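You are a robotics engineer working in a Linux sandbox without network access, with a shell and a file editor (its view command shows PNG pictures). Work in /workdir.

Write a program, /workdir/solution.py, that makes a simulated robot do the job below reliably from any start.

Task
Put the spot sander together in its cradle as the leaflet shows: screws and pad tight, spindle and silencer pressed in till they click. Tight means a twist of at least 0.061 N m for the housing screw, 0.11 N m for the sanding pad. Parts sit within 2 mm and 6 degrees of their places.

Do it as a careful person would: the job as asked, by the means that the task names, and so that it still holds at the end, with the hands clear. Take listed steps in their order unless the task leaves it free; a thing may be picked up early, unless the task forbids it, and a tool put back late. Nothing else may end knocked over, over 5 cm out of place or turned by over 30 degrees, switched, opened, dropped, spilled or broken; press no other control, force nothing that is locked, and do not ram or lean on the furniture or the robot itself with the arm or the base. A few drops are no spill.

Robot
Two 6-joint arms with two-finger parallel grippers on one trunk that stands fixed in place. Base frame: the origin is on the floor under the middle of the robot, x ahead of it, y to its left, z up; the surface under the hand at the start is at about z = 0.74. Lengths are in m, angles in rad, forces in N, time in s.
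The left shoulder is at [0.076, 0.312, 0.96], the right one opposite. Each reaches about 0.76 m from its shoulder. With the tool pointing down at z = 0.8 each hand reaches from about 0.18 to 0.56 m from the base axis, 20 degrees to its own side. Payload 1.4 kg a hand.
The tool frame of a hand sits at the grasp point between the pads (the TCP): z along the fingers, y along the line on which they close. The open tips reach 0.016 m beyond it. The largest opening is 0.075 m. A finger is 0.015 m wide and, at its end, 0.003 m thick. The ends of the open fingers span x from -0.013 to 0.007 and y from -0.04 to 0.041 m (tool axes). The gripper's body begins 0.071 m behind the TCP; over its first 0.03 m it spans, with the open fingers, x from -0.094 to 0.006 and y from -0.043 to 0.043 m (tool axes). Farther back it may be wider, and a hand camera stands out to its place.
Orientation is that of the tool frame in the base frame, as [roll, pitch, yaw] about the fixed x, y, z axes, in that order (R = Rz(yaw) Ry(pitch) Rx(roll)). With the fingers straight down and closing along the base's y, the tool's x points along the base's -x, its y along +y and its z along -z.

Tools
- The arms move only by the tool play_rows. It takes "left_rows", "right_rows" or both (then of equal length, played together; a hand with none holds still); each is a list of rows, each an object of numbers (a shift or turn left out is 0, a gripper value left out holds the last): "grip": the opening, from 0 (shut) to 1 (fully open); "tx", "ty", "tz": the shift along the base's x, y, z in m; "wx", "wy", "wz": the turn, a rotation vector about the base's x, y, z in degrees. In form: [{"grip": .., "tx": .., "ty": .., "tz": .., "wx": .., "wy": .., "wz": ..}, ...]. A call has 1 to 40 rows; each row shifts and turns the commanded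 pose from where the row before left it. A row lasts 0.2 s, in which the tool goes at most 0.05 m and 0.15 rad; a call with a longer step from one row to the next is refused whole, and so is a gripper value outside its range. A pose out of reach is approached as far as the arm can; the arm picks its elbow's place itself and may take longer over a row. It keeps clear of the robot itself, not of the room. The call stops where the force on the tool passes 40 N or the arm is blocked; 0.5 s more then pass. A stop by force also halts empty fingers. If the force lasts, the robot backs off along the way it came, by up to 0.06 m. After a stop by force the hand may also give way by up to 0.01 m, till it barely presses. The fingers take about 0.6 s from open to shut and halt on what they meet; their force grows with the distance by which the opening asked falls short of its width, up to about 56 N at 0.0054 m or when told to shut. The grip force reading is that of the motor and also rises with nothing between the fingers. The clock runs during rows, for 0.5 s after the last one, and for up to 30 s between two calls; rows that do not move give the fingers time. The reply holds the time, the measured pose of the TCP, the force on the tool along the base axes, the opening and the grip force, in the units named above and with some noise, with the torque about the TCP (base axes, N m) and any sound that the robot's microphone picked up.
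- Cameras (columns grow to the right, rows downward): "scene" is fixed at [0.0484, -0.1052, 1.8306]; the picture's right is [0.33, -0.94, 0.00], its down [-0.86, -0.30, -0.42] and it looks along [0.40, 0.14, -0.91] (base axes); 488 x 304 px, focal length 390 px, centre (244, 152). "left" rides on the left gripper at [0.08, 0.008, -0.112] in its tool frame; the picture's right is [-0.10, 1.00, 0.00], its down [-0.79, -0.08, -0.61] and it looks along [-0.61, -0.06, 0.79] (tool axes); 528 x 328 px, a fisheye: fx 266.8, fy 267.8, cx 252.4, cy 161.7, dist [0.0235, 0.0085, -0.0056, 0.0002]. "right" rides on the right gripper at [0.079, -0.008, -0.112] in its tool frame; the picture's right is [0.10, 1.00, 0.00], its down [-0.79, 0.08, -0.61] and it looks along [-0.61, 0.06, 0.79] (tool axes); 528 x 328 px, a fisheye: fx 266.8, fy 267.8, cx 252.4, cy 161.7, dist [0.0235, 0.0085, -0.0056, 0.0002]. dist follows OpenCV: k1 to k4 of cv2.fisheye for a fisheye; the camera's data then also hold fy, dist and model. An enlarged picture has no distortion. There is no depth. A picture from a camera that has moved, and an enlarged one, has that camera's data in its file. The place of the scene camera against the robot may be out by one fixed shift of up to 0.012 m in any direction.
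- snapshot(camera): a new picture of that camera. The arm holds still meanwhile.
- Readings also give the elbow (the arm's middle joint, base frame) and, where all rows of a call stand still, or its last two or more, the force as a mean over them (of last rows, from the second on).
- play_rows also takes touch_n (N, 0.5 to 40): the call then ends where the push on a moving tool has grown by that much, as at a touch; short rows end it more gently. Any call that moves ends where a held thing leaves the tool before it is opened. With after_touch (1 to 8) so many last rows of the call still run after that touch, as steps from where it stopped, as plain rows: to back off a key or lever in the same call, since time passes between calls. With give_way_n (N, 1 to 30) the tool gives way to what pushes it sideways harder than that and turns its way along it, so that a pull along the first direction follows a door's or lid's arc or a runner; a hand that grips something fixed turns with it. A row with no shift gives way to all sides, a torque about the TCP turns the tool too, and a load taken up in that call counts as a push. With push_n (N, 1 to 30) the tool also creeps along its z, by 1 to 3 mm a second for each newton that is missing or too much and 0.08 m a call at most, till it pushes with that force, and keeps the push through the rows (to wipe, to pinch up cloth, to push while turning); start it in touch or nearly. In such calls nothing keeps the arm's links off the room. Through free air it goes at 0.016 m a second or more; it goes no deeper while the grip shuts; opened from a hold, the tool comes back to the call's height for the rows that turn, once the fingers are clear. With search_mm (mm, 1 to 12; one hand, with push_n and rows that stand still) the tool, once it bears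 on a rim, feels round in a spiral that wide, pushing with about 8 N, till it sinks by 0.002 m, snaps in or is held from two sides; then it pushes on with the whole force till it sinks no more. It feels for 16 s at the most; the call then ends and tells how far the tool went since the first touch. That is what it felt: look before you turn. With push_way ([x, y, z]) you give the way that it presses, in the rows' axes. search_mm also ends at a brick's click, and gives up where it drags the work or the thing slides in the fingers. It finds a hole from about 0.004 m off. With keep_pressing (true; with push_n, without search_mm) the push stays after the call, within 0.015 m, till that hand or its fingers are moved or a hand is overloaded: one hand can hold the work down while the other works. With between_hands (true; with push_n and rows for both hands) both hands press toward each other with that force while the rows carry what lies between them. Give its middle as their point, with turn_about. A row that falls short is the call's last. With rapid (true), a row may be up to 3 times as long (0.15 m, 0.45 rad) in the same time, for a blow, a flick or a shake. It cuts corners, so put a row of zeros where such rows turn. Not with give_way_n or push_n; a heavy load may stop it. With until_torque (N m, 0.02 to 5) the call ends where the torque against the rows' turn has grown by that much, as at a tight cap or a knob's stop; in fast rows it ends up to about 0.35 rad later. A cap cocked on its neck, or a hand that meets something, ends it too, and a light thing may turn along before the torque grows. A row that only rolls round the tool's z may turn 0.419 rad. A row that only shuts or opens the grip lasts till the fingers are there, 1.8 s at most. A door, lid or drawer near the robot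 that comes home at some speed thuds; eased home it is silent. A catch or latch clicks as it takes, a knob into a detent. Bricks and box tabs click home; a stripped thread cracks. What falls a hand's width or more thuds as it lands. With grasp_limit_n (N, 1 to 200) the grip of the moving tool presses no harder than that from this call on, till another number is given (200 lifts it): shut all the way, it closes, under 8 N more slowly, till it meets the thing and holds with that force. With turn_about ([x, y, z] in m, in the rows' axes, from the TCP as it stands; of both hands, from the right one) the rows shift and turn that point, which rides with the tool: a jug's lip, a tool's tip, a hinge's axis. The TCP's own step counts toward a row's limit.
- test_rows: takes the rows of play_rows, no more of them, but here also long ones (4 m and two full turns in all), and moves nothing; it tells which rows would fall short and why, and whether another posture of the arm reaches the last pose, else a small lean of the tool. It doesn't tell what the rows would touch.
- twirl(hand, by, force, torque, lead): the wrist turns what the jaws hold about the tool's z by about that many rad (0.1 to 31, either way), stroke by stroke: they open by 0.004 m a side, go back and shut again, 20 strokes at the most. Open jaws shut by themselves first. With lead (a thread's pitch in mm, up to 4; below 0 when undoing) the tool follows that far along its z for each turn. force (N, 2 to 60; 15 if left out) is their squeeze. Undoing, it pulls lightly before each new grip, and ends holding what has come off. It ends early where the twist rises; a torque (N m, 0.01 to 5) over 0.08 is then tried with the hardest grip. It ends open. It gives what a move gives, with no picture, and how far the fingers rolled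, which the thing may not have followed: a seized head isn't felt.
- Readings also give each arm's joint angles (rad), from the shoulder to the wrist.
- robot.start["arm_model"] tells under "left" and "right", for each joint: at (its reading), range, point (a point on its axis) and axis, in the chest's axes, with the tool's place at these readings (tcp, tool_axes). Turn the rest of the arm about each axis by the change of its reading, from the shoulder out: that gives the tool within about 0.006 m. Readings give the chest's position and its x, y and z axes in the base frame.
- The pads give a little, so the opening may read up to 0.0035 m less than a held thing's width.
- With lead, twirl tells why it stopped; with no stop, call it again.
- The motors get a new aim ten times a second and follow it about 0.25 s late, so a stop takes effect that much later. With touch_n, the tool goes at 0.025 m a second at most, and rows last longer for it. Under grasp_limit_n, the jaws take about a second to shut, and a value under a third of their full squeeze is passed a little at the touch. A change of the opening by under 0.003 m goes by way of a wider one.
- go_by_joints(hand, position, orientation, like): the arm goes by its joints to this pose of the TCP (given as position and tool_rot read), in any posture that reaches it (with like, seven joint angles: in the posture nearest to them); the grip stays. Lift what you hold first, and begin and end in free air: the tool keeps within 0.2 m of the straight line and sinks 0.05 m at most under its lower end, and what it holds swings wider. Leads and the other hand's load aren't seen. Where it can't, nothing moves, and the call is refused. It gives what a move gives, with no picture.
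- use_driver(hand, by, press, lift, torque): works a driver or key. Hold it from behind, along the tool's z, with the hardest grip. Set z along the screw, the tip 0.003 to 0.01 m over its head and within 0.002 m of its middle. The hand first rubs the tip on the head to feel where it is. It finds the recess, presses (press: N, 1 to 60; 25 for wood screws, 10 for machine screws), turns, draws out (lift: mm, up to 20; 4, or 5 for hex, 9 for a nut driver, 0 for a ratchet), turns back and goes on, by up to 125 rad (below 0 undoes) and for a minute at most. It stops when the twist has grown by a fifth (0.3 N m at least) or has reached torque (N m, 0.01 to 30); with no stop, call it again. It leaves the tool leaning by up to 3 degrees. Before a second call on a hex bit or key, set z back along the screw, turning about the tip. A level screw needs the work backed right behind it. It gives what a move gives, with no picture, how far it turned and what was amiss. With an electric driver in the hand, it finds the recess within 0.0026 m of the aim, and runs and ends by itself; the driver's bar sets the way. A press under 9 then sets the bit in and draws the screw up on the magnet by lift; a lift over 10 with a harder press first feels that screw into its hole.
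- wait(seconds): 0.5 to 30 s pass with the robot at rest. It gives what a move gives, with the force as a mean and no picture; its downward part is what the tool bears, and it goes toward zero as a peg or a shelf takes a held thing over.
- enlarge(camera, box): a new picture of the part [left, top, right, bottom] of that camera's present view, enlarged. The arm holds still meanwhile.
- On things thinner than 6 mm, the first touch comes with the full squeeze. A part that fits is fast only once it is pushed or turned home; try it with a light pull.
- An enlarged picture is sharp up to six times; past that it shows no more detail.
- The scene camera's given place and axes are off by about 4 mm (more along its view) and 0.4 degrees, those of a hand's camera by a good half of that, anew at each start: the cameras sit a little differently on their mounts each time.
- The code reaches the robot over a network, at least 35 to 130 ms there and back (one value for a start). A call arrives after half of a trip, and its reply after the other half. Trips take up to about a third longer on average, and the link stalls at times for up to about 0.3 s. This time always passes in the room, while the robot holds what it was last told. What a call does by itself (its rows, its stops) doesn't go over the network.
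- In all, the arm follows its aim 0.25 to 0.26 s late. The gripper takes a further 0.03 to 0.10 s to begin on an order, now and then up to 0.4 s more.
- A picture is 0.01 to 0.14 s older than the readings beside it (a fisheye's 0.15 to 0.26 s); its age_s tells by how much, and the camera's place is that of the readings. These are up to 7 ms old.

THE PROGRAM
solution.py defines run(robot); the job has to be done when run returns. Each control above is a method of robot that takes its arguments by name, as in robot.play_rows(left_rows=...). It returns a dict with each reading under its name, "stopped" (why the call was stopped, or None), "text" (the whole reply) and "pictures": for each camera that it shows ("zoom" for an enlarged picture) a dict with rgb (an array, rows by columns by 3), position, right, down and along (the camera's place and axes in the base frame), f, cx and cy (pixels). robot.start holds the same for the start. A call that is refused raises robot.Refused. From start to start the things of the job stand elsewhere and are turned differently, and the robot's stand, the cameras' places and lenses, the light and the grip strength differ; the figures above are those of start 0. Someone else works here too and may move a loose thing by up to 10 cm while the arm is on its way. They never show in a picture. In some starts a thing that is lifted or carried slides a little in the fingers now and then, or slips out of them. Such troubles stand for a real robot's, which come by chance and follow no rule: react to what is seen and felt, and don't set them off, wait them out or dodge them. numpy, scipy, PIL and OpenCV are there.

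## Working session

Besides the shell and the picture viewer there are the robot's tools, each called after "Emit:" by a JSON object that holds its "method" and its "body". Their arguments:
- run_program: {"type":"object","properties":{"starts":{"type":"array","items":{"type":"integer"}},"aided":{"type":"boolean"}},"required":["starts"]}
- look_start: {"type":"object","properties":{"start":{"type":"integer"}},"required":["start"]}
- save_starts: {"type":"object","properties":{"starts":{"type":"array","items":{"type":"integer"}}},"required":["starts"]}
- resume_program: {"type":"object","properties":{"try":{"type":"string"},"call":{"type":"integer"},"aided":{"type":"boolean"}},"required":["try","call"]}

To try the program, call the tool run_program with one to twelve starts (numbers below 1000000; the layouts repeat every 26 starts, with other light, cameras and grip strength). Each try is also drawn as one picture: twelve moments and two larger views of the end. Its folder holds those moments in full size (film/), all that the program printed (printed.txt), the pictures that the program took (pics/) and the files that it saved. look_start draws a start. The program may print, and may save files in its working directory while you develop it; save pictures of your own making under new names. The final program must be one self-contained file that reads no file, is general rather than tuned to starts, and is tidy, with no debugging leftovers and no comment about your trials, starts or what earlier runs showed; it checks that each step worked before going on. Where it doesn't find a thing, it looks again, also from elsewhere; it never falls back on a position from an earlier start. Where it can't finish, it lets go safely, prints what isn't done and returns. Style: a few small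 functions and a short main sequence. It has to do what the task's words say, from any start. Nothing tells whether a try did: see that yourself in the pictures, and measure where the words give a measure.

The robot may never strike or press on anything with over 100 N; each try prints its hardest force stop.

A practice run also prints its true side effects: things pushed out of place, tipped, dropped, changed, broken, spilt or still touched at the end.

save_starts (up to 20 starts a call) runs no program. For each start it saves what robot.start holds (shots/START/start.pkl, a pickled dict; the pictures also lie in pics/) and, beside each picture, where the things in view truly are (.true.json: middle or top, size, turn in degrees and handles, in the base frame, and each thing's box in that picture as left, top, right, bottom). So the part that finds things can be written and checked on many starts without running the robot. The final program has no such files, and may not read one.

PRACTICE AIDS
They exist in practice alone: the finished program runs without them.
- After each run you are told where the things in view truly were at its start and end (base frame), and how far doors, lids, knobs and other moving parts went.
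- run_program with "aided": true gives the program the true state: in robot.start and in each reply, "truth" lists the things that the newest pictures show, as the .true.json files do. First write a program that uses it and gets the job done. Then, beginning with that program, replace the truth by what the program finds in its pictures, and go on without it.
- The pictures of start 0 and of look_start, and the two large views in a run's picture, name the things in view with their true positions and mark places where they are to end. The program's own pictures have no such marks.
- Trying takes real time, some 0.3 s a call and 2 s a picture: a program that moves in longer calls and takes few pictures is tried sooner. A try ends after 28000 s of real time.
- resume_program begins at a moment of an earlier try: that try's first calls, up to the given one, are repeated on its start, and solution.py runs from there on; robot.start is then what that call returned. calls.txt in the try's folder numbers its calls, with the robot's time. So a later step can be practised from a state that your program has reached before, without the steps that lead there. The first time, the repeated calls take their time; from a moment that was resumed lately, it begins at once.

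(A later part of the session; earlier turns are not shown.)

```bash
cd /workdir; cat src/h_*.py
```

```text
# ---------------------------------------------------------------- picking up and setting down

def best_grasp(bench, part, onward=True):
    """The arm and the grasp that suit where the part is, and onward also where it goes."""
    eases = [bench.pick_ease(arm, part) for arm in bench.arms]
    if onward:
        eases = [both(ease, bench.goal_ease(arm, part)) if ease.max() > -np.inf else ease for arm, ease in zip(bench.arms, eases)]
    k, i, j = np.unravel_index(np.argmax(eases), np.shape(eases))
    return bench.arms[k], part.grasps[i, j], np.max(eases)


def far_grasp(bench, part):
    """The arm and a grasp on the near side of a part that lies just beyond the usual reach."""
    place, p = part.place, part.place[:3, 3]
    inward = unit(min(((SHOULDER[arm.hand] + arm.model.base - p) * [1, 1, 0] for arm in bench.arms), key=np.linalg.norm))
    part.place = shifted(place, 0.014 * inward)
    arm, grasp, ease = best_grasp(bench, part, onward=False)
    part.place = place
    return arm, inv(place) @ shifted(place @ grasp, 0.006 * inward), ease


def pick(bench, arm, part, grasp):
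    """Takes a part; returns False, and leaves it, if a close look shows it so far off that the grasp needs a new thought."""
    bench.park(bench.other(arm))
    bench.travel(arm, shifted(part.T @ grasp, hover(part) * UP), min(part.hold.width + OPENING + 0.003, WIDEST))
    planned = part.T
    if not bench.locate(arm, part, 0.018):
        raise Trouble(f'the {part.name} is not where it was')
    off = gap(planned @ grasp, part.T @ grasp)
    log('   located', fmt(off))
    if np.linalg.norm(off[:3]) > 0.008 or np.linalg.norm(off[3:]) > 7 * DEG:
        return False
    close_on(bench, arm, part, grasp)
    rise, rack = 0.02, part.rack
    if rack:
        rise += 0.015 + (part.goal[2, 3] + part.seat.depth if rack.thing is bench.cradle else rack.thing.shape.high[2]) - part.T[2, 3]
    arm.held, arm.in_hand, part.rack = part, squared(part, inv(arm.T) @ part.T), None
    arm.planned = squared(part, inv(grasp))
    log('   width', arm.width * 1e3, 'in hand err', fmt(gap(inv(grasp), arm.in_hand)[:3]))
    arm.rise(max(rise, 0.02))
    see_held(bench, arm, play=0.3 if rack else 1.5)
    return True


def close_on(bench, arm, part, grasp):
    """Comes down and grips a part. In a rack, which shows just where the fingers are, it does so until they are right."""
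    for high in (hover(part) - 0.014, 0, 0):
        if not arm.settle(part.T @ grasp, max(high, 0.01)):
            raise Trouble(f'the hand does not get to the {part.name}')
        arm.grip(0, grasp_limit_n=part.hold.force)
        gripped = abs(arm.width - part.hold.width + 1.5 * MM) < 2.5 * MM and arm.width > part.hold.width / 2
        if part.rack:
            bench.locate(arm, part, 0.006)
        if gripped and (not part.rack or np.linalg.norm(gap(part.T @ grasp, arm.T)[:3]) < 2.8 * MM):
            return
        if not part.rack:
            break
        log('   regrip', arm.width * 1e3, fmt(gap(part.T @ grasp, arm.T)))
        arm.grip(min(part.hold.width + OPENING, WIDEST))
    raise Trouble(f'the fingers missed the {part.name}')


def squared(part, in_hand):
    """A part's pose in the tool frame once the pads have centred it and set it square."""
    R = rot(np.cross(in_hand[:3, 2], unit(in_hand[:3, 2] * [1, 0, 1]))) @ in_hand[:3, :3]
    if part.shape is VANE or not part.period:
        side = np.sign(R[1, 1]) if part.period else -1 if R[0, 2] > 0 else 1
        R = np.array([np.cross([0, side, 0], R[:, 2]), [0, side, 0], R[:, 2]]).T
    grip = part.hold.low * UP
    return pose(carry(in_hand, grip) * [1, 0, 1] - R @ grip, R)


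def see_held(bench, arm, view=None, play=0.3):
    """Measures how the part sits in the fingers. It may have slid down, or turned between the pads."""
    part, T = arm.held, arm.T @ arm.in_hand
    view = view or bench.look(arm, carry(T, part.shape.middle), part.shape.radius + 0.008, part)
    if len(view.edges(part.group, T)) < 15:
        return
    closing, axis = arm.T[:3, 1], T[:3, 2]
    to_foot = np.eye(6)
    to_foot[:3, 3:] = np.cross(axis * part.hold.low, np.eye(3)).T
    fits, thin = [], part.shape in (SCREW, VANE)
    for play, slide, swing, reach in ((play / 2, 0.2, 1.5, 0.004), (0.6, 2, 6, 0.01)) if thin else ((play, 1.5, 1.5, 0.004), (2, 4, 6, 0.012)):
        cov = doubt((play, play, slide), 0.4)
        cov[3:, 3:] += (swing * DEG) ** 2 * (np.outer(closing, closing) + np.outer(axis, axis) * (part.shape is not VANE))
        fits.append(search(view, part.group, T, to_foot @ cov @ to_foot.T, reach, enough=0.6))
        if fits[-1].match > 0.55:
            break
    found = fits[-1] if fits[-1].match > fits[0].match + 0.08 else fits[0]
    if play > 1 or VERBOSE: log('   held', [round(float(f.match), 2) for f in fits], fmt(gap(arm.in_hand, inv(arm.T) @ found.T)))
    if found.match < 0.35:
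        raise Trouble(f'the {part.name} does not show in the fingers')
    arm.in_hand = inv(arm.T) @ found.T


def let_go(arm):
    """Opens the fingers a little and draws them up, clear of the part."""
    part = arm.held
    arm.held = None
    arm.go(arm.T)
    arm.grip(min(part.hold.width + 0.006, WIDEST))
    arm.rise(hover(part) + 0.01, 0.01)


def better_place(bench, arm):
    """A free place on the table for the held part, from where a hand can take it on to its seat."""
    part, obstacles = arm.held, bench.obstacles()
    own = shifted(part.rests[0], -carry(part.rests[0], part.shape.middle) * [1, 1, 0])
    spots = np.array([flat(x, y) for x in np.arange(-0.19, 0.13, 0.02) for y in np.arange(-0.4, 0.41, 0.02)])
    ring = np.array([(*polar(part.shape.radius * k, a), 0.01, 0) for a in range(0, 360, 30) for k in (0.5, 1)])
    room = clearance(spots, ring, obstacles, 0.035)
    chosen = []
    for k in np.argsort(-room + 0.02 * np.abs(spots[:, 1, 3])):
        if room[k] > 0.012 and all(np.linalg.norm(spots[k, :2, 3] - T[:2, 3]) > 0.045 for T in chosen):
            chosen.append(spots[k])
    places = np.array([T @ flat(yaw=a * DEG) @ own for T in chosen[:24] for a in range(0, 360, 12)])
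    ease = hold_ease(arm, places @ inv(arm.in_hand), part.hold.width, 0.03, obstacles)
    places, ease = places[ease > -np.inf], ease[ease > -np.inf]
    if not len(places):
        raise Trouble(f'there is no room for the {part.name}')
    onward = np.full(len(places), -9.0)
    for other in bench.arms:
        goal = bench.goal_ease(other, part)
        if goal.max() > -np.inf:
            able = goal > goal.max() - 0.8
            onward = np.maximum(onward, both(reach_ease(other, places[:, None] @ part.grasps[able], 0.03), goal[able]).max(1))
    best = []
    for k in np.argsort(-both(ease, onward))[:30:3]:
        part.place = places[k]
        best.append((both(ease[k], max(best_grasp(bench, part)[2], -9)), k))
        if best[-1][0] > 0.6:
            break
    log('   better place', best, fp(places[max(best)[1]]))
    return places[max(best)[1]]


def set_down(bench, arm):
    part, place = arm.held, better_place(bench, arm)
    T = place @ inv(arm.in_hand)
    bench.travel(arm, shifted(T, 0.02 * UP))
    arm.go(shifted(T, -0.005 * UP), step=0.004)
    part.place = shifted(place, (arm.T[:3, 3] - T[:3, 3]) * [1, 1, 0])
    let_go(arm)


def choose_twin(bench, first, second):
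    """Of two loose parts that are alike, lets the first be the one that is easier to take to its seat."""
    ease = best_grasp(bench, first)[2]
    first.place, second.place = second.place, first.place
    if best_grasp(bench, first)[2] < ease:
        first.place, second.place = second.place, first.place


def fetch(bench, part):
    """Takes a part with a hold that suits its seat, if need be by way of another place; returns the arm."""
    relays, lift = 0, 0
    for _ in range(8):
        arm, grasp, ease = best_grasp(bench, part)
        direct = ease > -np.inf
        if direct and not relays and not part.home:
            at_seat = any_turn(part, bench.seat_ease(arm, part, part.goal @ part.grasps))[(part.grasps == grasp).all((2, 3))].max()
            direct = at_seat > max(bench.goal_ease(other, part).max() for other in bench.arms) - 0.45
        log('#####', part.name, arm.hand, 'ease', ease, 'direct', direct, 'lean', lean_of(grasp))
        if not direct:
            arm, grasp, ease = best_grasp(bench, part, onward=False)
        if ease == -np.inf and not part.rack:
            arm, grasp, ease = far_grasp(bench, part)
        if ease == -np.inf:
            break
        if pick(bench, arm, part, shifted(grasp, lift * UP)):
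            tips = carry(inv(arm.in_hand), TIP_CORNERS)[:, 2].min()
            too_deep = part in bench.bearings and relays < 3 and tips < 2.9 * MM
            log('   tips', tips / MM, 'lift', lift / MM)
            if direct and not too_deep:
                return arm
            set_down(bench, arm)
            relays, lift = relays + 1, lift + too_deep * min(4 * MM - tips, 1.5 * MM)
    raise Trouble(f'no hand can take the {part.name} to its seat')


# ---------------------------------------------------------------- putting a part in

def choose_seat(bench, arm, poses):
    """Of the poses on its mate that are as good as each other, gives the held part the one that suits the hold."""
    part = arm.held
    actual, planned = (part.seat.mate.T @ poses @ inv(in_hand) for in_hand in (arm.in_hand, arm.planned))
    ease = np.max([bench.seat_ease(arm, part, actual), bench.seat_ease(arm, part, planned) - 1, arm.slack(actual) - 20], 0)
    part.seat = part.seat._replace(pose=poses[ease.argmax()])
    log('   seat ease', ease.max(), 'heading', head_of(over_seat(arm, 0)), 'lean', lean_of(over_seat(arm, 0)))


def see_mate(bench, view, part):
    mate = part.seat.mate
    found = bench.refit(view, mate, bench.sander(), mate.play)
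    if found.match > 0.4:
        mate.sits = level(inv(mate.seat.mate.T) @ found.T, mate.sits[2, 3])


def see_both(bench, arm):
    """Looks at the held part and at its mate in one picture; returns the nudge that would take the part home."""
    part, T = arm.held, arm.T @ arm.in_hand
    low, high = np.array([*part.goal[:2, 3] * 0.7, max(part.goal[2, 3] - 0.03, 0.02)]), carry(T, part.shape.high * UP)
    view = bench.sight(arm, (low + high) / 2, max(0.058, np.linalg.norm(high - low) / 2 + part.shape.high[0]))
    see_mate(bench, view, part)
    view.blockers = [b for b in view.blockers if b[0] is not part.shape] + [(t.shape, t.T, 0.3 * MM) for t in bench.sander()]
    if part.shape is not VANE or (arm.T @ arm.in_hand)[2, 3] > part.goal[2, 3] + part.seat.depth + MM:
        see_held(bench, arm, view)
    return gap(arm.T @ arm.in_hand, part.goal)


def outward(arm):
    """The level directions away from the shoulder and across."""
    a = arm.model.true_joints(arm.q)[0]
    return np.array([[np.cos(a), np.sin(a), 0], [-np.sin(a), np.cos(a), 0]])


def over_seat(arm, height, aside=(0, 0)):
    """The tool's pose with the held part that high over its goal, and that far outward and across."""
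    return shifted(arm.held.goal, height * UP + aside @ outward(arm)) @ inv(arm.in_hand)


def align(bench, arm, aside, fine):
    """Brings the held part over its seat, and leaves in the arm's lead what it took to get it there."""
    height = arm.held.seat.depth + 5 * MM
    for _ in range(7):
        aims = arm.drop(over_seat(arm, height, aside), fine=fine)
        arm.move(aims, 0.02)
        see_both(bench, arm)
        T = over_seat(arm, height, aside)
        miss = gap(arm.T @ arm.in_hand, T @ arm.in_hand)
        out, across = outward(arm) @ miss[:3]
        log('   miss out %.2f across %.2f z %.1f' % (out / MM, across / MM, miss[2] / MM), miss[3:] / DEG, fine, (arm.lead * 1e3).round())
        coarse, fine = not fine, abs(arm.change_for(T)[0]) < 0.006
        done = fine and abs(across) < 0.35 * MM and abs(out) < 1.2 * MM and abs(miss[2]) < 3.2 * MM and np.abs(miss[3:]).max() < 1.7 * DEG
        aim = aims[-1] + arm.change_for(T, fine) * (0.8 if coarse else 0.6) * ([0, 1, 1, 1, 0, 0] if done else 1)
        if coarse and fine:
            aim[0] = arm.q[0]
        arm.lead_by(aim - arm.aim_for(T))
        if done:
            break


LANDINGS = np.array([(-1, 0.2), (-2, 0.2), (-1, 0), (0, 0.2), (-2.5, 0.6), (-1.5, -0.3), (-0.5, 0.9), (-1.5, -0.6)]) * MM


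def feel_in(bench, arm):
    """Lowers the held part until it has entered its seat, and tells how high over its goal it then is.

    A part pressed on a rim slides most easily outward, so it lands a little inward and is swept across the mouth.
    """
    depth, stop = arm.held.seat.depth, arm.held.seat.stop
    play, tilt = {SPINDLE: (3.2 * MM, 0.15), SCREW: (1.1 * MM, 0.3)}.get(arm.held.shape, (1.1 * MM, 0.15))
    for k, aside in enumerate(LANDINGS):
        align(bench, arm, aside, k > 0)
        arm.go(*[over_seat(arm, depth - down * MM, aside) for down in range(-4, 6)])
        for nudge in range(3):
            miss = see_both(bench, arm)
            (out, across), inside = outward(arm) @ miss[:3], depth + miss[2]
            log('   down', nudge, 'out %.2f across %.2f' % (out / MM, across / MM), 'in by %.1f' % (inside / MM), miss[3:] / DEG)
            if inside > min(1.8 * MM, 0.55 * (depth - stop)) and np.hypot(out, across) < play + tilt * inside:
                return -miss[2]
            if nudge == 2 or abs(across) > 1.2 * MM or out < -1.6 * MM:
                break
            if nudge == 0 and (out > 0.3 * MM or inside < -0.3 * MM):
                arm.shove((min(inside, 0) - 2 * MM) * UP + (out + 2.5 * MM) * (out > 0) * outward(arm)[0], 0.001)
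            else:
                arm.wiggle(0.03 if inside > MM else 0.02)
        if inside > 2 * MM:
            arm.rise(inside + 0.008, 0.005)
    raise Trouble(f'the {arm.held.name} does not go in')


def slide_home(bench, arm, height):
    """Lowers a part that has entered its seat to where it is let go, or as far as it will go."""
    depth, stop = arm.held.seat.depth, arm.held.seat.stop
    near = 0.7 * MM
    for extra in np.array([3, 3, 6, 6, 9]) * MM:
        if height < stop + near:
            return
        if near > 0.7 * MM:
            arm.go(over_seat(arm, max(height - 4 * MM, stop - extra)), step=0.006)
            arm.wiggle(0.025)
        arm.go(*[over_seat(arm, h) for h in np.arange(height - 0.012, stop, -0.012)], over_seat(arm, stop - extra), step=0.004)
        miss = see_both(bench, arm)
        log('   home', extra / MM, 'out %.2f across %.2f' % tuple(outward(arm) @ miss[:3] / MM), 'height %.1f' % (-miss[2] / MM), miss[3:] / DEG)
        height, near = -miss[2], np.clip((depth - stop) / 3, 1.6 * MM, 3 * MM)


def click_home(arm):
    """Presses the held part down, ever harder, until it clicks."""
    q = arm.aim_for(over_seat(arm, 0))
    for force in (4, 8, 12, 16, 22):
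        if not arm.clicked:
            arm.press(q, force)
    arm.move([q], 0.015)
    log('   clicked', arm.clicked, fmt(gap(arm.T @ arm.in_hand, arm.held.goal)))
    if not arm.clicked:
        raise Trouble(f'the {arm.held.name} does not click')


def check_seat(bench, arm, part):
    """Looks for a part in or on its seat. It then sits there, or stands on the cradle to be taken again; tells whether it showed.
    A part that has been turned in its thread stays there."""
    def stand(height):
        part.sits, part.rack = None, Rack(bench.cradle, shifted(part.goal, height * UP))
    seat, thread = part.seat, part.seat.thread
    rest, caught = (thread.rest, part.turns_left < thread.turns) if thread else (0, False)
    height = rest * max(part.turns_left, 0) / thread.turns if thread else 0
    stand(height)
    view = bench.sight(arm, (carry(part.T, part.shape.high * UP) + 0.03 * UP) / 2, 0.06 + part.shape.high[0] / 2 + 0.1 * part.T[2, 3])
    see_mate(bench, view, part)
    stand(height)
    play, wide = (0.15, doubt((0.4, 0.4, 3), (0.6, 0.6, 4))) if part.shape is SCREW else (0.5, doubt(3, (5, 5, 8)))
    found = bench.refit(view, part, bench.sander() + [part], doubt((play, play, 3), (4 * play, 4 * play, 4)), 0.004)
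    if found.match < (0.45 if part.shape is VANE else 0.6):
        for height in np.linspace(0, rest, 3) if caught else np.arange(0, seat.depth + 0.004, 0.006):
            stand(height)
            other = bench.refit(view, part, bench.sander() + [part], wide, 0.003 if caught else 0.008)
            found = other if other.match > found.match + 0.08 and other.count > (0.5 if thread else 0.7) * found.count else found
    off, shown = gap(part.goal, found.T), found.match > 0.45
    log('   result', found.match, found.count, fmt(off))
    high, aside, tilt = (3.5, 3.5, 12) if part.shape is VANE else (2.5 if seat.clicks or thread else 1.3, 1.8, 3)
    if shown and off[2] < rest + high * MM and np.hypot(*off[:2]) < aside * MM and np.hypot(*off[3:5]) < tilt * DEG:
        part.sits, part.rack = level(inv(seat.mate.T) @ found.T, seat.pose[2, 3] + off[2] * bool(thread)), None
    elif caught:
        part.sits, part.rack, shown = seat.pose, None, False
    else:
        part.rack = Rack(bench.cradle, found.T) if shown else None
    return shown


def put_in(bench, arm):
    """Takes the held part to its seat, lets it go there and looks how it sits."""
    part = arm.held
    choose_seat(bench, arm, np.array([slot @ flat(yaw=a) for slot in bench.free_slots() for a in (0, np.pi)])
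                if part in bench.vanes else part.seats())
    bench.travel(arm, over_seat(arm, part.seat.depth + 0.018))
    see_both(bench, arm)
    arm.clicked = False
    slide_home(bench, arm, feel_in(bench, arm))
    if part in bench.vanes:
        turn_rotor(bench, arm)
        arm.shove(3.5 * MM * unit((bench.rotor.T[:3, 3] - part.goal[:3, 3]) * [1, 1, 0]), 0.002)
    if part.seat.clicks:
        click_home(arm)
    let_go(arm)
    if not check_seat(bench, arm, part):
        raise Trouble(f'the {part.name} does not show in its seat')
```

```bash
cd /workdir; cat src/i_*.py src/k_*.py; cat src/g_*.py
```

```text
# ---------------------------------------------------------------- turning the rotor, the screws and the pad

def rotor_way(bench, arm, turn):
    """The tool's poses as the held vane turns the rotor, a little too far so as to take up the play."""
    T = over_seat(arm, arm.held.seat.stop)
    return np.array([turned(T, bench.rotor.T[:3, 3], a) for a in [*np.linspace(0, turn + 5 * DEG * np.sign(turn), 10), turn]])


def rotor_turn(bench, arm):
    """The rotor's turn that this hold allows and that brings another slot within reach, or last the rotor to its own place."""
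    vane, rotor, slots = arm.held, bench.rotor, bench.free_slots(arm.held)
    off = yaw_of(rotor.T) - yaw_of(rotor.goal)

    def ease(tools):
        return np.clip(bench.seat_ease(arm, vane, tools), 3 * np.minimum(arm.slack(tools), 0) - 4, 0.2)

    def worth(turn):
        way, onward = rotor_way(bench, arm, turn), -10 * abs(wrap(off + turn, rotor.period))
        if abs(turn) > 18 * DEG and arm.slack(way).min() < min(arm.slack(way[0]), 0.04):
            return -np.inf
        if slots:
            poses = np.array([rotor.T @ flat(yaw=turn) @ slot @ flat(yaw=a) for slot in slots for a in (0, np.pi)])
            onward = max(ease(poses @ inv(arm.in_hand)).max(), ease(poses[:, None] @ vane.grasps[LEANS < 45 * DEG, 0]).max() - 1)
        return ease(shifted(way[4::3], -vane.seat.stop * UP)).min() + 1.2 * onward - 0.5 * turn ** 2
    return max(np.arange(-2, 3) * 36 * DEG - wrap(off, 36 * DEG), key=worth)


def turn_rotor(bench, arm):
    """Turns the rotor by the held vane, which is half in its slot."""
    rotor = bench.rotor
    target = yaw_of(rotor.T) + rotor_turn(bench, arm)
    for _ in range(4):
        turn = wrap(target - yaw_of(rotor.T))
        log('   rotor off', wrap(yaw_of(rotor.T) - yaw_of(rotor.goal)) / DEG, 'turn', turn / DEG, fp(rotor.T))
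        if abs(turn) < (5 if bench.free_slots(arm.held) else 2) * DEG:
            return
        arm.go(*rotor_way(bench, arm, turn))
        rotor.sits = rotor.sits @ flat(yaw=turn)
        see_both(bench, arm)


def stroke_for(bench, part):
    """The arm that turns a threaded part best, and the tool's poses in a stroke, clockwise, in the part's frame.
    A good stroke is long, and begins with room for the fingers."""
    ways, obstacles, tools = [], bench.obstacles(part), level(part.goal, part.goal[2, 3]) @ part.grasps
    for arm in bench.arms:
        ease = hold_ease(arm, tools, part.hold.width, 0.02, obstacles, part.goal[2, 3] + part.hold.low + 3 * MM)
        able = (ease > -0.6) & (np.abs(LEANS) < 40 * DEG)[:, None] & (np.abs(arm.model.read_joints(tools)[..., 5]) < 1.7)
        for i, j in np.argwhere(able):
            on = (j - np.arange(42)) % len(HEADINGS)
            on = on[np.cumprod(able[i, on]) > 0]
            if len(on) > 5:
                ways.append((np.log(len(on)) + 0.42 * ease[i, j] - 1.3 * max(LEANS[i] - 30 * DEG, 0), arm, part.grasps[i, on]))
    if not ways:
        raise Trouble(f'no hand can turn the {part.name}')
    return max(ways, key=lambda way: way[0])[1:]


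def stroke_poses(part, grasps):
    """The tool's poses in a stroke. They lie so deep that the fingertips round a screw rest on the housing."""
    return level(part.T, part.goal[2, 3] - MM) @ grasps


def height_of(bench, arm, part):
    """Measures how high a threaded part still stands."""
    if not check_seat(bench, arm, part) or part.sits is None:
        raise Trouble(f'the {part.name} does not stand in its thread')
    return part.T[2, 3] - part.goal[2, 3]


def has_grip(arm, part, T):
    return abs(arm.width - part.hold.width + 1.2 * MM) < 2 * MM and np.linalg.norm(gap(arm.T, T)[:2]) < 4.5 * MM


def come_onto(bench, arm, part, grasps, force):
    """Looks at a threaded part from the start of a stroke, comes down and grips it; returns its height."""
    width = part.seat.thread.opening
    for _ in range(3):
        if arm.width < width - 3 * MM:
            arm.grip(width)
        bench.park(bench.other(arm))
        arm.unsure = True
        bench.travel(arm, shifted(stroke_poses(part, grasps)[0], 0.026 * UP), width)
        height = height_of(bench, arm, part)
        T = stroke_poses(part, grasps)[0]
        arm.settle(shifted(T, 0.017 * UP), 0.01, 2 * MM, 3)
        arm.go(*[shifted(T, up * MM * UP) for up in (11, 6, 3, 0)])
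        arm.grip(0, grasp_limit_n=force)
        log('   onto', force, fmt(gap(T, arm.T)), 'w %.1f' % (arm.width * 1e3), 'height %.1f' % (height * 1e3))
        if has_grip(arm, part, T):
            return height
    raise Trouble(f'the fingers miss the {part.name}')


def turn_so_far(arm, poses):
    return np.argmin([np.linalg.norm(gap(T, arm.T)[3:]) for T in poses]) * HEADINGS[1]


def quick_stroke(arm, part, poses):
    """Turns the gripped part along these poses, goes back over it with open fingers and grips it anew; returns the turn."""
    width = part.seat.thread.opening
    forth = [joints(arm.hand, arm.aim), *arm.aims_along(poses)[[*range(4, len(poses) - 1, 4), -1, -1]]]
    back = [arm.aim_for(T) for T in shifted(poses[:0:-6], 0.021 * UP)] + arm.drop(poses[0], 0.017)
    forth, back = arm.rows(forth, 0.1, 0.44), arm.rows([forth[-1], *back], 0.1, 0.44)
    stopped = arm.play([*forth, forth[-1], *back, back[-1]], [0] * len(forth) + [width] * (len(back) + 1) + [0], rapid=True)
    miss = gap(arm.T, poses[0])[:3]
    log('   stroke', (len(poses) - 1) * 4, 'miss', miss @ arm.T[:3, :3] * 1e3, 'z %.1f' % (-miss[2] * 1e3), 'w %.1f' % (arm.width * 1e3), stopped[:60])
    along = unit(np.cross(arm.T[:3, 1], UP))
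    arm.lead_by(0.4 * arm.change_for(shifted(arm.T, along * (along @ miss))))
    return turn_so_far(arm, poses) if stopped else (len(poses) - 1) * HEADINGS[1]


def run_down(bench, arm, part, grasps):
    """Turns a threaded part with a light grip until it should be tight; returns its height."""
    thread, ready = part.seat.thread, False
    for _ in range(90):
        if not ready or part.turns_left < 0.1:
            height = come_onto(bench, arm, part, grasps, thread.light)
            part.turns_left = max(part.turns_left, (height - 1.5 * MM) / thread.rest * thread.turns)
            if part.turns_left < 0.1:
                return height
        poses = stroke_poses(part, grasps[:int(part.turns_left * len(HEADINGS)) + 2])
        part.turns_left -= quick_stroke(arm, part, poses) / (2 * np.pi)
        ready = has_grip(arm, part, poses[0]) and not arm.unsure
    raise Trouble(f'the {part.name} does not run down')


def firm_stroke(arm, part, poses, test):
    """Turns the gripped part slowly along these poses, bearing down on it, or as a test only until it takes the torque.
    Returns the turn, and whether the torque ended it."""
    thread, aims = part.seat.thread, arm.aims_along(poses)[[*range(1, len(poses)), -1]]
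    if test:
        stopped = arm.move(aims, until_torque=thread.torque)
    else:
        stopped = arm.move([q + arm.strain(q, -thread.press * UP) for q in aims])
    log('   hard', turn_so_far(arm, poses) / DEG, test, stopped[30:60], 'w %.1f' % (arm.width * 1e3), (arm.T[:3, 3] - poses[int(turn_so_far(arm, poses) / HEADINGS[1] + .5)][:3, 3]) * 1e3)
    return turn_so_far(arm, poses), 'torque grew' in stopped


def screw_down(bench, part):
    """Runs a threaded part down and turns it on with a hard grip, until its torque has twice stopped the hand at once,
    or the fingers have slid two turns round the seated part."""
    arm, grasps = stroke_for(bench, part)
    log('##### screw down', part.name, arm.hand, len(grasps) * 4, 'lean', lean_of(grasps[0]))
    thread, stops, slid, height = part.seat.thread, 0, 0, run_down(bench, arm, part, grasps)
    arm.grip(0, grasp_limit_n=thread.hard)
    for _ in range(30):
        turn, stopped = firm_stroke(arm, part, stroke_poses(part, grasps[:30]), slid >= thread.slide)
        stops, slid = stops + stopped if turn < 30 * DEG else 0, slid + turn * (height < MM)
        if stops == 2 or slid > 12:
            break
        height = come_onto(bench, arm, part, grasps, thread.hard)
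    arm.grip(thread.opening)
    arm.rise(0.03)
    if stops < 2 and slid < 12 or height_of(bench, arm, part) > 1.5 * MM:
        raise Trouble(f'the {part.name} does not come tight')


# ---------------------------------------------------------------- the job

TRIES = 6


def get_ready(bench):
    """Learns where the hands truly are, finds everything and frees what is covered."""
    find_cradle(bench)
    find_leaflet(bench)
    for arm in bench.arms:
        bench.park(arm)
        arm.find_fingers()
    for arm in bench.arms:
        calibrate(bench, arm, [(0, 15, 0.33)], 0.13, 0.06)
    survey(bench, bench.racks + tuple(part for part in bench.parts if part.hold and not part.rack))
    for arm in bench.arms:
        calibrate(bench, arm, [(-35, 20, 0.22), (35, 20, 0.22)], 0.09, 0.02)
    unstack(bench)
    choose_twin(bench, *bench.bearings)


def calibrate(bench, arm, views, radius, reach):
    bench.park(bench.other(arm))
    for offset, lean, distance in views:
        bench.travel(arm, bench.viewpoint(arm, 0.03 * UP, distance, offset * DEG, lean * DEG))
        bench.sight(arm, radius=radius, reach=reach)


def look_from(bench, part, T):
    """Brings the nearer hand to where it sees a part that stands at T; returns that arm."""
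    p = carry(T, part.shape.middle)
    arm = max(bench.arms, key=lambda arm: -abs(arm.bearing(p)))
    bench.park(bench.other(arm))
    bench.travel(arm, bench.viewpoint(arm, p, 0.2), WIDEST)
    return arm


def recover(bench, part):
    """After a mishap: takes the hands clear, lays a loose part down for a new hold, or finds out where the part has got to."""
    arm = bench.busy
    near, arm.unsure = arm.T[:3, 3] * [1, 1, 0], True
    if not arm.held:
        arm.grip(min(part.hold.width + OPENING, WIDEST))
    arm.rise(0.025 + (part.seat.depth if arm.held else hover(part)), 0.008)
    if arm.held:
        return None if part.home else set_down(bench, arm)
    if part.sits is not None or np.hypot(*near[:2] - part.goal[:2, 3]) < 0.06:
        if check_seat(bench, look_from(bench, part, part.goal), part) or part.sits is not None:
            return
    if part.home:
        part.rack = part.home
        if bench.locate(look_from(bench, part, part.T), part, 0.015):
            return
    part.rack = None
    survey(bench, [part], near)


def persist(bench, part, step):
    """Does a step on a part until the step tells that it has worked."""
    trouble = None
    for _ in range(TRIES):
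        try:
            if trouble:
                recover(bench, part)
            trouble = None
            if step():
                return
        except Trouble as found:
            trouble = found
            log('TROUBLE', trouble)
            print(f'Setback: {trouble}.')
    raise trouble or Trouble(f'the {part.name} does not sit in its seat')


def unstack(bench):
    """Lays aside each part that lies on another."""
    def step():
        if bench.lies_on_another(part):
            arm, grasp, ease = best_grasp(bench, part, onward=False)
            if ease == -np.inf:
                raise Trouble(f'no hand can lay the {part.name} aside')
            if pick(bench, arm, part, grasp):
                set_down(bench, arm)
        return not bench.lies_on_another(part)
    for part in bench.parts:
        persist(bench, part, step)


def mount(bench, part):
    def step():
        if part.sits is None:
            put_in(bench, next((arm for arm in bench.arms if arm.held), None) or fetch(bench, part))
        return part.sits is not None
    persist(bench, part, step)


def tighten(bench, part):
    def step():
        mount(bench, part)
        screw_down(bench, part)
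        return True
    persist(bench, part, step)


def clear_hands(bench):
    for arm in bench.arms:
        with suppress(Trouble):
            if arm.held:
                arm.rise(arm.held.seat.depth + 0.02)
                set_down(bench, arm)
        with suppress(Trouble):
            arm.rise(0.03)
            bench.park(arm)


def steps_of(bench):
    """The leaflet's steps, each with its name."""
    steps = [('finding the parts', partial(get_ready, bench))]
    steps += [(f'fitting the {part.name}', partial(mount, bench, part)) for part in bench.parts[1:-3]]
    steps += [('tightening a screw', partial(tighten, bench, screw)) for screw in bench.screws]
    steps += [(f'fitting the {part.name}', partial(mount, bench, part)) for part in bench.parts[-3:]]
    return steps + [('tightening the pad', partial(tighten, bench, bench.pad))]


def run(robot):
    bench = Bench(robot)
    steps = steps_of(bench)
    try:
        while steps:
            steps[0][1]()
            steps.pop(0)
    except Trouble as trouble:
        print(f'Stopped, as {trouble}. Not done:', '; '.join(name for name, _ in steps))
    clear_hands(bench)


# ---------------------------------------------------------------- the bench with its parts, and both arms

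def at(x, y, z, degrees=0):
    return flat(x * MM, y * MM, z * MM, degrees * DEG)


def level(T, z=0.0):
    return flat(*T[:2, 3], z, yaw_of(T))


def resting(T, rest):
    """A measured pose, put at the height and the tilt of that rest."""
    return flat(*T[:2, 3], rest[2, 3], yaw_of(T @ inv(rest))) @ pose(R=rest[:3, :3])


def at_rest(thing, T):
    """A measured pose, put into the rest on the table that it is near to; None if the thing lies askew."""
    for rest in thing.rests:
        if abs(carry(T, thing.shape.middle) - carry(rest, thing.shape.middle))[2] < 7 * MM and T[:3, 2] @ resting(T, rest)[:3, 2] > 0.99:
            return resting(T, rest)


AHEAD = np.array([0.5, 0.0, TABLE])
SCREW_THREAD = Thread(rest=5.1 * MM, turns=6.5, opening=0.0145, light=28, hard=56, press=5, slide=5.2, torque=0.12)
PAD_THREAD = Thread(rest=3.5 * MM, turns=3.15, opening=WIDEST, light=8, hard=12, press=0, slide=0, torque=0.2)
SLOTS = [at(*polar(12.4, a), 2, a) for a in range(0, 360, 72)]


class Bench:
    """The things and both arms. Until the cradle is found, the bench frame stands straight ahead of the robot."""

    def __init__(self, robot):
        self.robot = robot
        self.arms = [Arm(robot, hand, -AHEAD) for hand in ('left', 'right')]
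        self.busy = self.arms[0]
        self.cradle = cradle = Thing('cradle', CRADLE, place=np.eye(4))
        self.trunk = Thing('trunk', TRUNK, place=flat(*-AHEAD[:2]))
        self.racks = vanes, screws, pads = Thing('vane rack', VANE_RACK), Thing('screw rack', SCREW_RACK), Thing('pad rack', PAD_RACK)
        self.leaflet = Thing('leaflet', LEAFLET)
        self.fixtures = [cradle, self.trunk, *self.racks, Thing('key', HEX_KEY, rack=Rack(pads, np.eye(4))), self.leaflet]
        self.head = head = Part('head', HEAD, 360, 0, None, seat(cradle, np.eye(4), 0), (0.5, 0.7))
        self.bronze = Part('bronze plate', BRONZE_PLATE, 360, 2, hold(56, 2.2), seat(head, at(0, 0, 38), 34))
        self.rotor = Part('rotor', ROTOR, 72, 1, hold(32, 12), seat(self.bronze, at(0, 0, 6, -90), 2), (0.6, 4))
        self.cylinder = Part('cylinder', CYLINDER, 360, 2.4, hold(56, 10), seat(head, at(0, 0, 46), 26))
        self.vanes = [Part('vane', VANE, 180, 0, hold(2.9, 11.5, 20), seat(self.rotor, slot, 20, 11), (1, 2),
                           Rack(vanes, at(0, y, 7)), headings=(0, np.pi)) for slot, y in zip(SLOTS, VANE_PLACES)]
        self.grey = Part('grey plate', GREY_PLATE, 360, 1, hold(56, 2.2), seat(head, at(0, 0, 66), 6))
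        self.bearings = [Part('first bearing', BEARING, 0, 0.3, hold(28, 5.1), seat(head, at(0, 0, 35), 3, 1)),
                         Part('second bearing', BEARING, 0, 0.3, hold(28, 5.1), seat(self.grey, at(0, 0, 3), 5, 2.5))]
        self.housing = Part('housing', HOUSING, 360, 2.3, hold(36, 46, 50), seat(head, at(0, 0, 38), 36), (0.4, 1))
        self.screws = [Part('screw', SCREW, 0, 0.1, hold(8, 48.5), seat(self.housing, at(*hole, -6.2), 50, 16, thread=SCREW_THREAD),
                            rack=Rack(screws, at(0, y, 9))) for hole, y in zip(SCREW_HOLES, SCREW_PLACES)]
        self.spindle = Part('spindle', SPINDLE, 0, 2, hold(40, 67, 50), seat(self.housing, at(0, 0, -3.9), 59.5, 2, clicks=True),
                            rests=[lying(76.2, 38, 14)], leans=np.arange(-102, 103, 6) * DEG, inset=5 * MM)
        self.silencer = Part('silencer', SILENCER, 0, 0.3, hold(13.9, 18), seat(head, at(*SILENCER_HOLE, 28.7), 8, 1.5, clicks=True),
                             rack=Rack(screws, at(0, -2, 36)))
        self.pad = Part('pad', PAD, 0, 0.4, hold(62, 17), seat(self.spindle, at(0, 0, 68), 8, 3.7, thread=PAD_THREAD),
                        rack=Rack(pads, at(0, 45, 36)))
        self.parts = [head, self.bearings[0], self.bronze, self.rotor, self.cylinder, *self.vanes, self.grey, self.bearings[1],
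                      self.housing, *self.screws, self.spindle, self.silencer, self.pad]
        head.sits = head.seat.pose

    def centre_on(self, p):
        """Moves the bench frame to that point of the table."""
        self.trunk.place = shifted(self.trunk.place, -p)
        for arm in self.arms:
            arm.model.base[:] -= p

    def free_slots(self, *taken):
        taken = [vane.seat.pose for vane in self.vanes if vane.sits is not None or vane in taken]
        return [slot for slot in SLOTS if all(np.linalg.norm(gap(slot, T)[:3]) > 5 * MM for T in taken)]

    def standing_in(self, rack):
        return [rack] + [part for part in self.parts if part.rack and part.rack.thing is rack]

    def lies_on_another(self, part):
        loose = [p for p in self.parts if p.sits is None and not p.rack]
        axis = carry(part.T, np.linspace(0, part.shape.high[2], 7)[:, None] * UP)
        offsets = [(axis - carry(p.T, p.shape.middle), p.shape.high[0]) for p in loose if p is not part]
        return part in loose and any(off[3, 2] > 4 * MM and np.hypot(*off.T[:2]).min() < 0.9 * radius for off, radius in offsets)

    def other(self, arm):
        return self.arms[arm is self.arms[0]]

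    def obstacles(self, *left_out):
        left_out += tuple(arm.held for arm in self.arms)
        return [(t.shape, t.T) for t in self.fixtures + self.parts if t.T is not None and t not in left_out]

    def sander(self):
        """The cradle and what is fitted in it so far."""
        return [self.cradle] + [p for p in self.parts if p.sits is not None]

    def travel(self, arm, goal, width=None):
        self.busy, arm.lead, balls = arm, arm.LEAD, hand_balls(max(arm.width, width or 0))
        if arm.held:
            own = arm.held.balls()
            balls = np.vstack([balls, np.c_[carry(arm.in_hand, own[:, :3]), own[:, 3]]])
        for again in (False, True):
            up, down = route(arm, goal, balls, self.obstacles() + self.other(arm).limbs())
            if arm.go(*up, *up[-1:], *down[:1], *down, width=width) not in ('', SHORT):
                raise Trouble(f'the {arm.hand} arm was stopped on its way')
            off = gap(arm.T, goal)
            if again or not arm.unsure and np.linalg.norm(off[:3]) < 0.014 and np.linalg.norm(off[3:]) < 3 * DEG:
                break
            log('   resync', fmt(off))
            arm.find_aim()
        if np.linalg.norm(gap(arm.T, goal)[:3]) > 0.03:
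            raise Trouble(f'the {arm.hand} arm does not get there')

    def park(self, arm):
        side = 1 if arm.hand == 'left' else -1
        T = tool(np.array([0.29, 0.35 * side, 0.94]) + arm.model.base, 0.2 * side, 10 * DEG)
        if np.linalg.norm(gap(arm.T, T)[:3]) > 0.03:
            self.travel(arm, T)

    def look(self, arm, p, radius, *subjects):
        """A view in which all but the subjects block the sight."""
        view = arm.look(p, radius)
        things = self.obstacles(*subjects) + self.other(arm).body()
        things += [(a.held.shape, a.T @ a.in_hand) for a in self.arms if a.held and a.held not in subjects]
        view.blockers += [(shape, T, 1.5 * MM) for shape, T in things]
        return view

    def viewpoint(self, arm, p, distance, offset=0.0, lean=10 * DEG):
        """The tool pose nearest to that lean from which the camera has p in sight, clear of the fingers."""
        for lean in np.arange(lean, 60 * DEG, 4 * DEG):
            T = tool((0, 0, 0), arm.bearing(p) + offset, lean)
            T = shifted(T, p - carry(T @ arm.lens, [0, -distance * np.sin(12 * DEG), distance * np.cos(12 * DEG)]))
            while clearance(T[None], hand_balls(WIDEST), self.obstacles())[0] < 0.015 or T[2, 3] < 0.04:
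                T = shifted(T, 0.01 * UP)
            if arm.slack(T) > 0.16:
                break
        return T

    def sight_on(self, arm, things, p, radius, reach, cov=np.zeros((6, 6))):
        """Corrects the arm by a look at things that stand together, the first of them at a place known to cov.
        Returns the view, placed where they show it to be."""
        base = things[0]
        for wider in (1, 1.5):
            view = self.look(arm, np.array(p), radius * wider, *things)
            group, fits = [(t.shape, inv(base.T) @ t.T) for t in things], []
            for farther in (1, 2.5):
                fits.append(search(view, group, base.T, doubt(10, min(150 * reach * farther, 4)), reach * farther, enough=0.65))
                if fits[-1].match > 0.62:
                    break
            found = max(fits, key=lambda found: found.match)
            if found.match > 0.42:
                seen_from = inv(found.T) @ view.T
                base.place = arm.learn(view, found, base.T, cov)
                arm.pin(view, base.T @ seen_from)
                return view
        raise Trouble(f'the {base.name} is out of sight')

    def sight(self, arm, p=(0, -0.005, 0.04), radius=0.075, reach=0.008):
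        return self.sight_on(arm, self.sander(), p, radius, reach)

    def refit(self, view, part, among, cov, reach=0):
        """Measures in such a view how one of those things stands, with all that sits on it."""
        others, own = view.blockers, [t for t in among if t is part or t.sits is not None and t.seat.mate is part]
        group = [(t.shape, inv(part.T) @ t.T) for t in own]
        view.blockers = [b for b in others if b[0] is not part.shape] + [(t.shape, t.T, 0.3 * MM) for t in among if t not in own]
        found = search(view, group, part.T, cov, reach, enough=0.6) if reach else fit([view], group, part.T, cov, (6, 4, 3, 2))
        view.blockers = others
        return found

    def locate(self, arm, part, reach):
        """Measures where a part stands in its rack, or lies within reach of where it was; tells whether it showed."""
        if part.rack:
            return self.locate_in_rack(arm, part, reach)
        middle, tilt = carry(part.T, part.shape.middle), 6 if at_rest(part, part.T) is None else 3
        view = self.look(arm, middle, part.shape.radius + reach + 0.004, part)
        fits = []
        for turn in (0, 8, -8, 16, -16) if part.T[2, 2] < 0.9 else (0,):
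            fits.append(search(view, part.group, turned(part.T, middle, turn * DEG), doubt(10, (tilt, tilt, 10)), reach, part.period, 0.7))
            if fits[-1].match > 0.6:
                break
        found = max(fits, key=lambda found: found.match)
        if found.match > 0.5:
            rest = None if self.lies_on_another(part) else at_rest(part, found.T)
            part.place = found.T if rest is None else arm.learn(view, found, rest, doubt((100, 100, 0.2), (0.2, 0.2, 90)))
        return found.match > 0.5

    def locate_in_rack(self, arm, part, reach):
        rack, top = part.rack.thing, carry(part.T, part.shape.high * UP * 0.7)
        if rack is self.cradle:
            view = self.sight(arm, (top + 0.03 * UP) / 2, 0.07 + part.shape.high[0] / 2)
            found = self.refit(view, part, self.sander() + [part], doubt(2, (3, 3, 5)), 0.005)
        else:
            view = self.sight_on(arm, self.standing_in(rack), top, 0.055, reach, doubt((3, 3, 0.1), (0.1, 0.1, 0.5)))
            found = self.refit(view, part, self.standing_in(rack), doubt((0.6, 0.6, 0.15), 5 if part.shape is VANE else 2), 0.0025)
        log('   in rack', found.match, fmt(gap(part.T, found.T)), fp(rack.T))
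        if found.match > 0.4:
            part.rack = Rack(rack, inv(rack.T) @ found.T)
        return found.match > 0.4

    def seat_ease(self, arm, part, tools):
        """How easily the arm takes the part in with the tool at these poses, which are for the part fully home."""
        floor = part.goal[2, 3] + part.seat.stop + part.hold.low + 3 * MM
        rise = part.seat.depth - part.seat.stop + 0.012
        ease = hold_ease(arm, shifted(tools, part.seat.stop * UP), part.hold.width, rise, self.obstacles(part), floor)
        return ease - np.maximum(np.arccos(np.minimum(-tools[..., 2, 2], 1)) - 20 * DEG, 0)

    def goal_ease(self, arm, part):
        if part in self.vanes:
            return np.max([any_turn(part, self.seat_ease(arm, part, self.rotor.T @ slot @ part.grasps)) for slot in self.free_slots()], 0)
        return any_turn(part, self.seat_ease(arm, part, part.goal @ part.grasps))

    def pick_ease(self, arm, part):
        tools, obstacles = part.T @ part.grasps, self.obstacles(part)
        ease = hold_ease(arm, tools, part.hold.width, 0.03, obstacles)
        able = ease > -np.inf
        cameras = carry(shifted(tools[able], hover(part) * UP), [arm.lens[:3, 3]])[:, 0]
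        top = carry(part.T, part.shape.middle) + UP * (part.shape.high[2] - part.shape.middle[2]) * part.T[2, 2]
        ease[able] -= 2 * hidden_from(top, cameras, [(shape, T, 0.4 * part.hold.width * (top[2] < 0.025)) for shape, T in obstacles])
        return ease


def hover(part):
    """How far over its grasp the hand stands to look at a part."""
    return (part.shape.high[2] - part.hold.low + 0.02) if part.T is None or part.T[2, 2] > 0.9 else 0.045
```

```bash
cd /workdir; for s in 55 73; do echo == $s; cat runs/029_start$s/printed.txt; ls runs/029_start$s; wc -l runs/029_start$s/calls.txt; ls runs/029_start$s/pics | wc -l; done; tail -30 runs/029_start55/calls.txt | cut -c1-200
```

```text
== 55
Setback: the fingers missed the bronze plate.
Setback: the grey plate does not go in.
Stopped, as the grey plate does not sit in its seat. Not done: fitting the grey plate; fitting the second bearing; fitting the housing; fitting the screw; fitting the screw; fitting the screw; tightening a screw; tightening a screw; tightening a screw; fitting the spindle; fitting the silencer; fitting the pad; tightening the pad
calls.txt
film
film.png
pics
printed.txt
solution.py
673 runs/029_start55/calls.txt
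564
== 73
Setback: the cylinder is not where it was.
Setback: the housing slipped out of the fingers.
Setback: the screw does not show in its seat.
Setback: the fingers miss the screw.
Setback: the screw does not stand in its thread.
Setback: the screw does not stand in its thread.
Setback: the screw does not stand in its thread.
Setback: the fingers miss the screw.
Setback: the screw does not stand in its thread.
Stopped, as the screw does not stand in its thread. Not done: tightening a screw; tightening a screw; tightening a screw; fitting the spindle; fitting the silencer; fitting the pad; tightening the pad
calls.txt
film
film.png
pics
printed.txt
solution.py
684 runs/029_start73/calls.txt
482
644 897.4 s enlarge
645 898.5 s play_rows
646 900.7 s play_rows
647 902.8 s play_rows
648 905.0 s play_rows
649 906.1 s play_rows
650 906.2 s enlarge
651 908.1 s play_rows
652 908.1 s enlarge
653 909.4 s play_rows
654 909.4 s enlarge
655 911.6 s play_rows
656 911.6 s enlarge
657 913.9 s play_rows
658 914.0 s enlarge
659 916.9 s play_rows
660 917.1 s enlarge
661 918.5 s play_rows
662 918.5 s enlarge
663 919.6 s play_rows
664 925.0 s play_rows
665 925.9 s play_rows
666 926.0 s enlarge
667 927.1 s play_rows
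668 928.4 s play_rows
669 930.1 s play_rows
670 930.2 s enlarge
671 932.1 s play_rows
672 933.9 s play_rows
673 937.5 s play_rows
```

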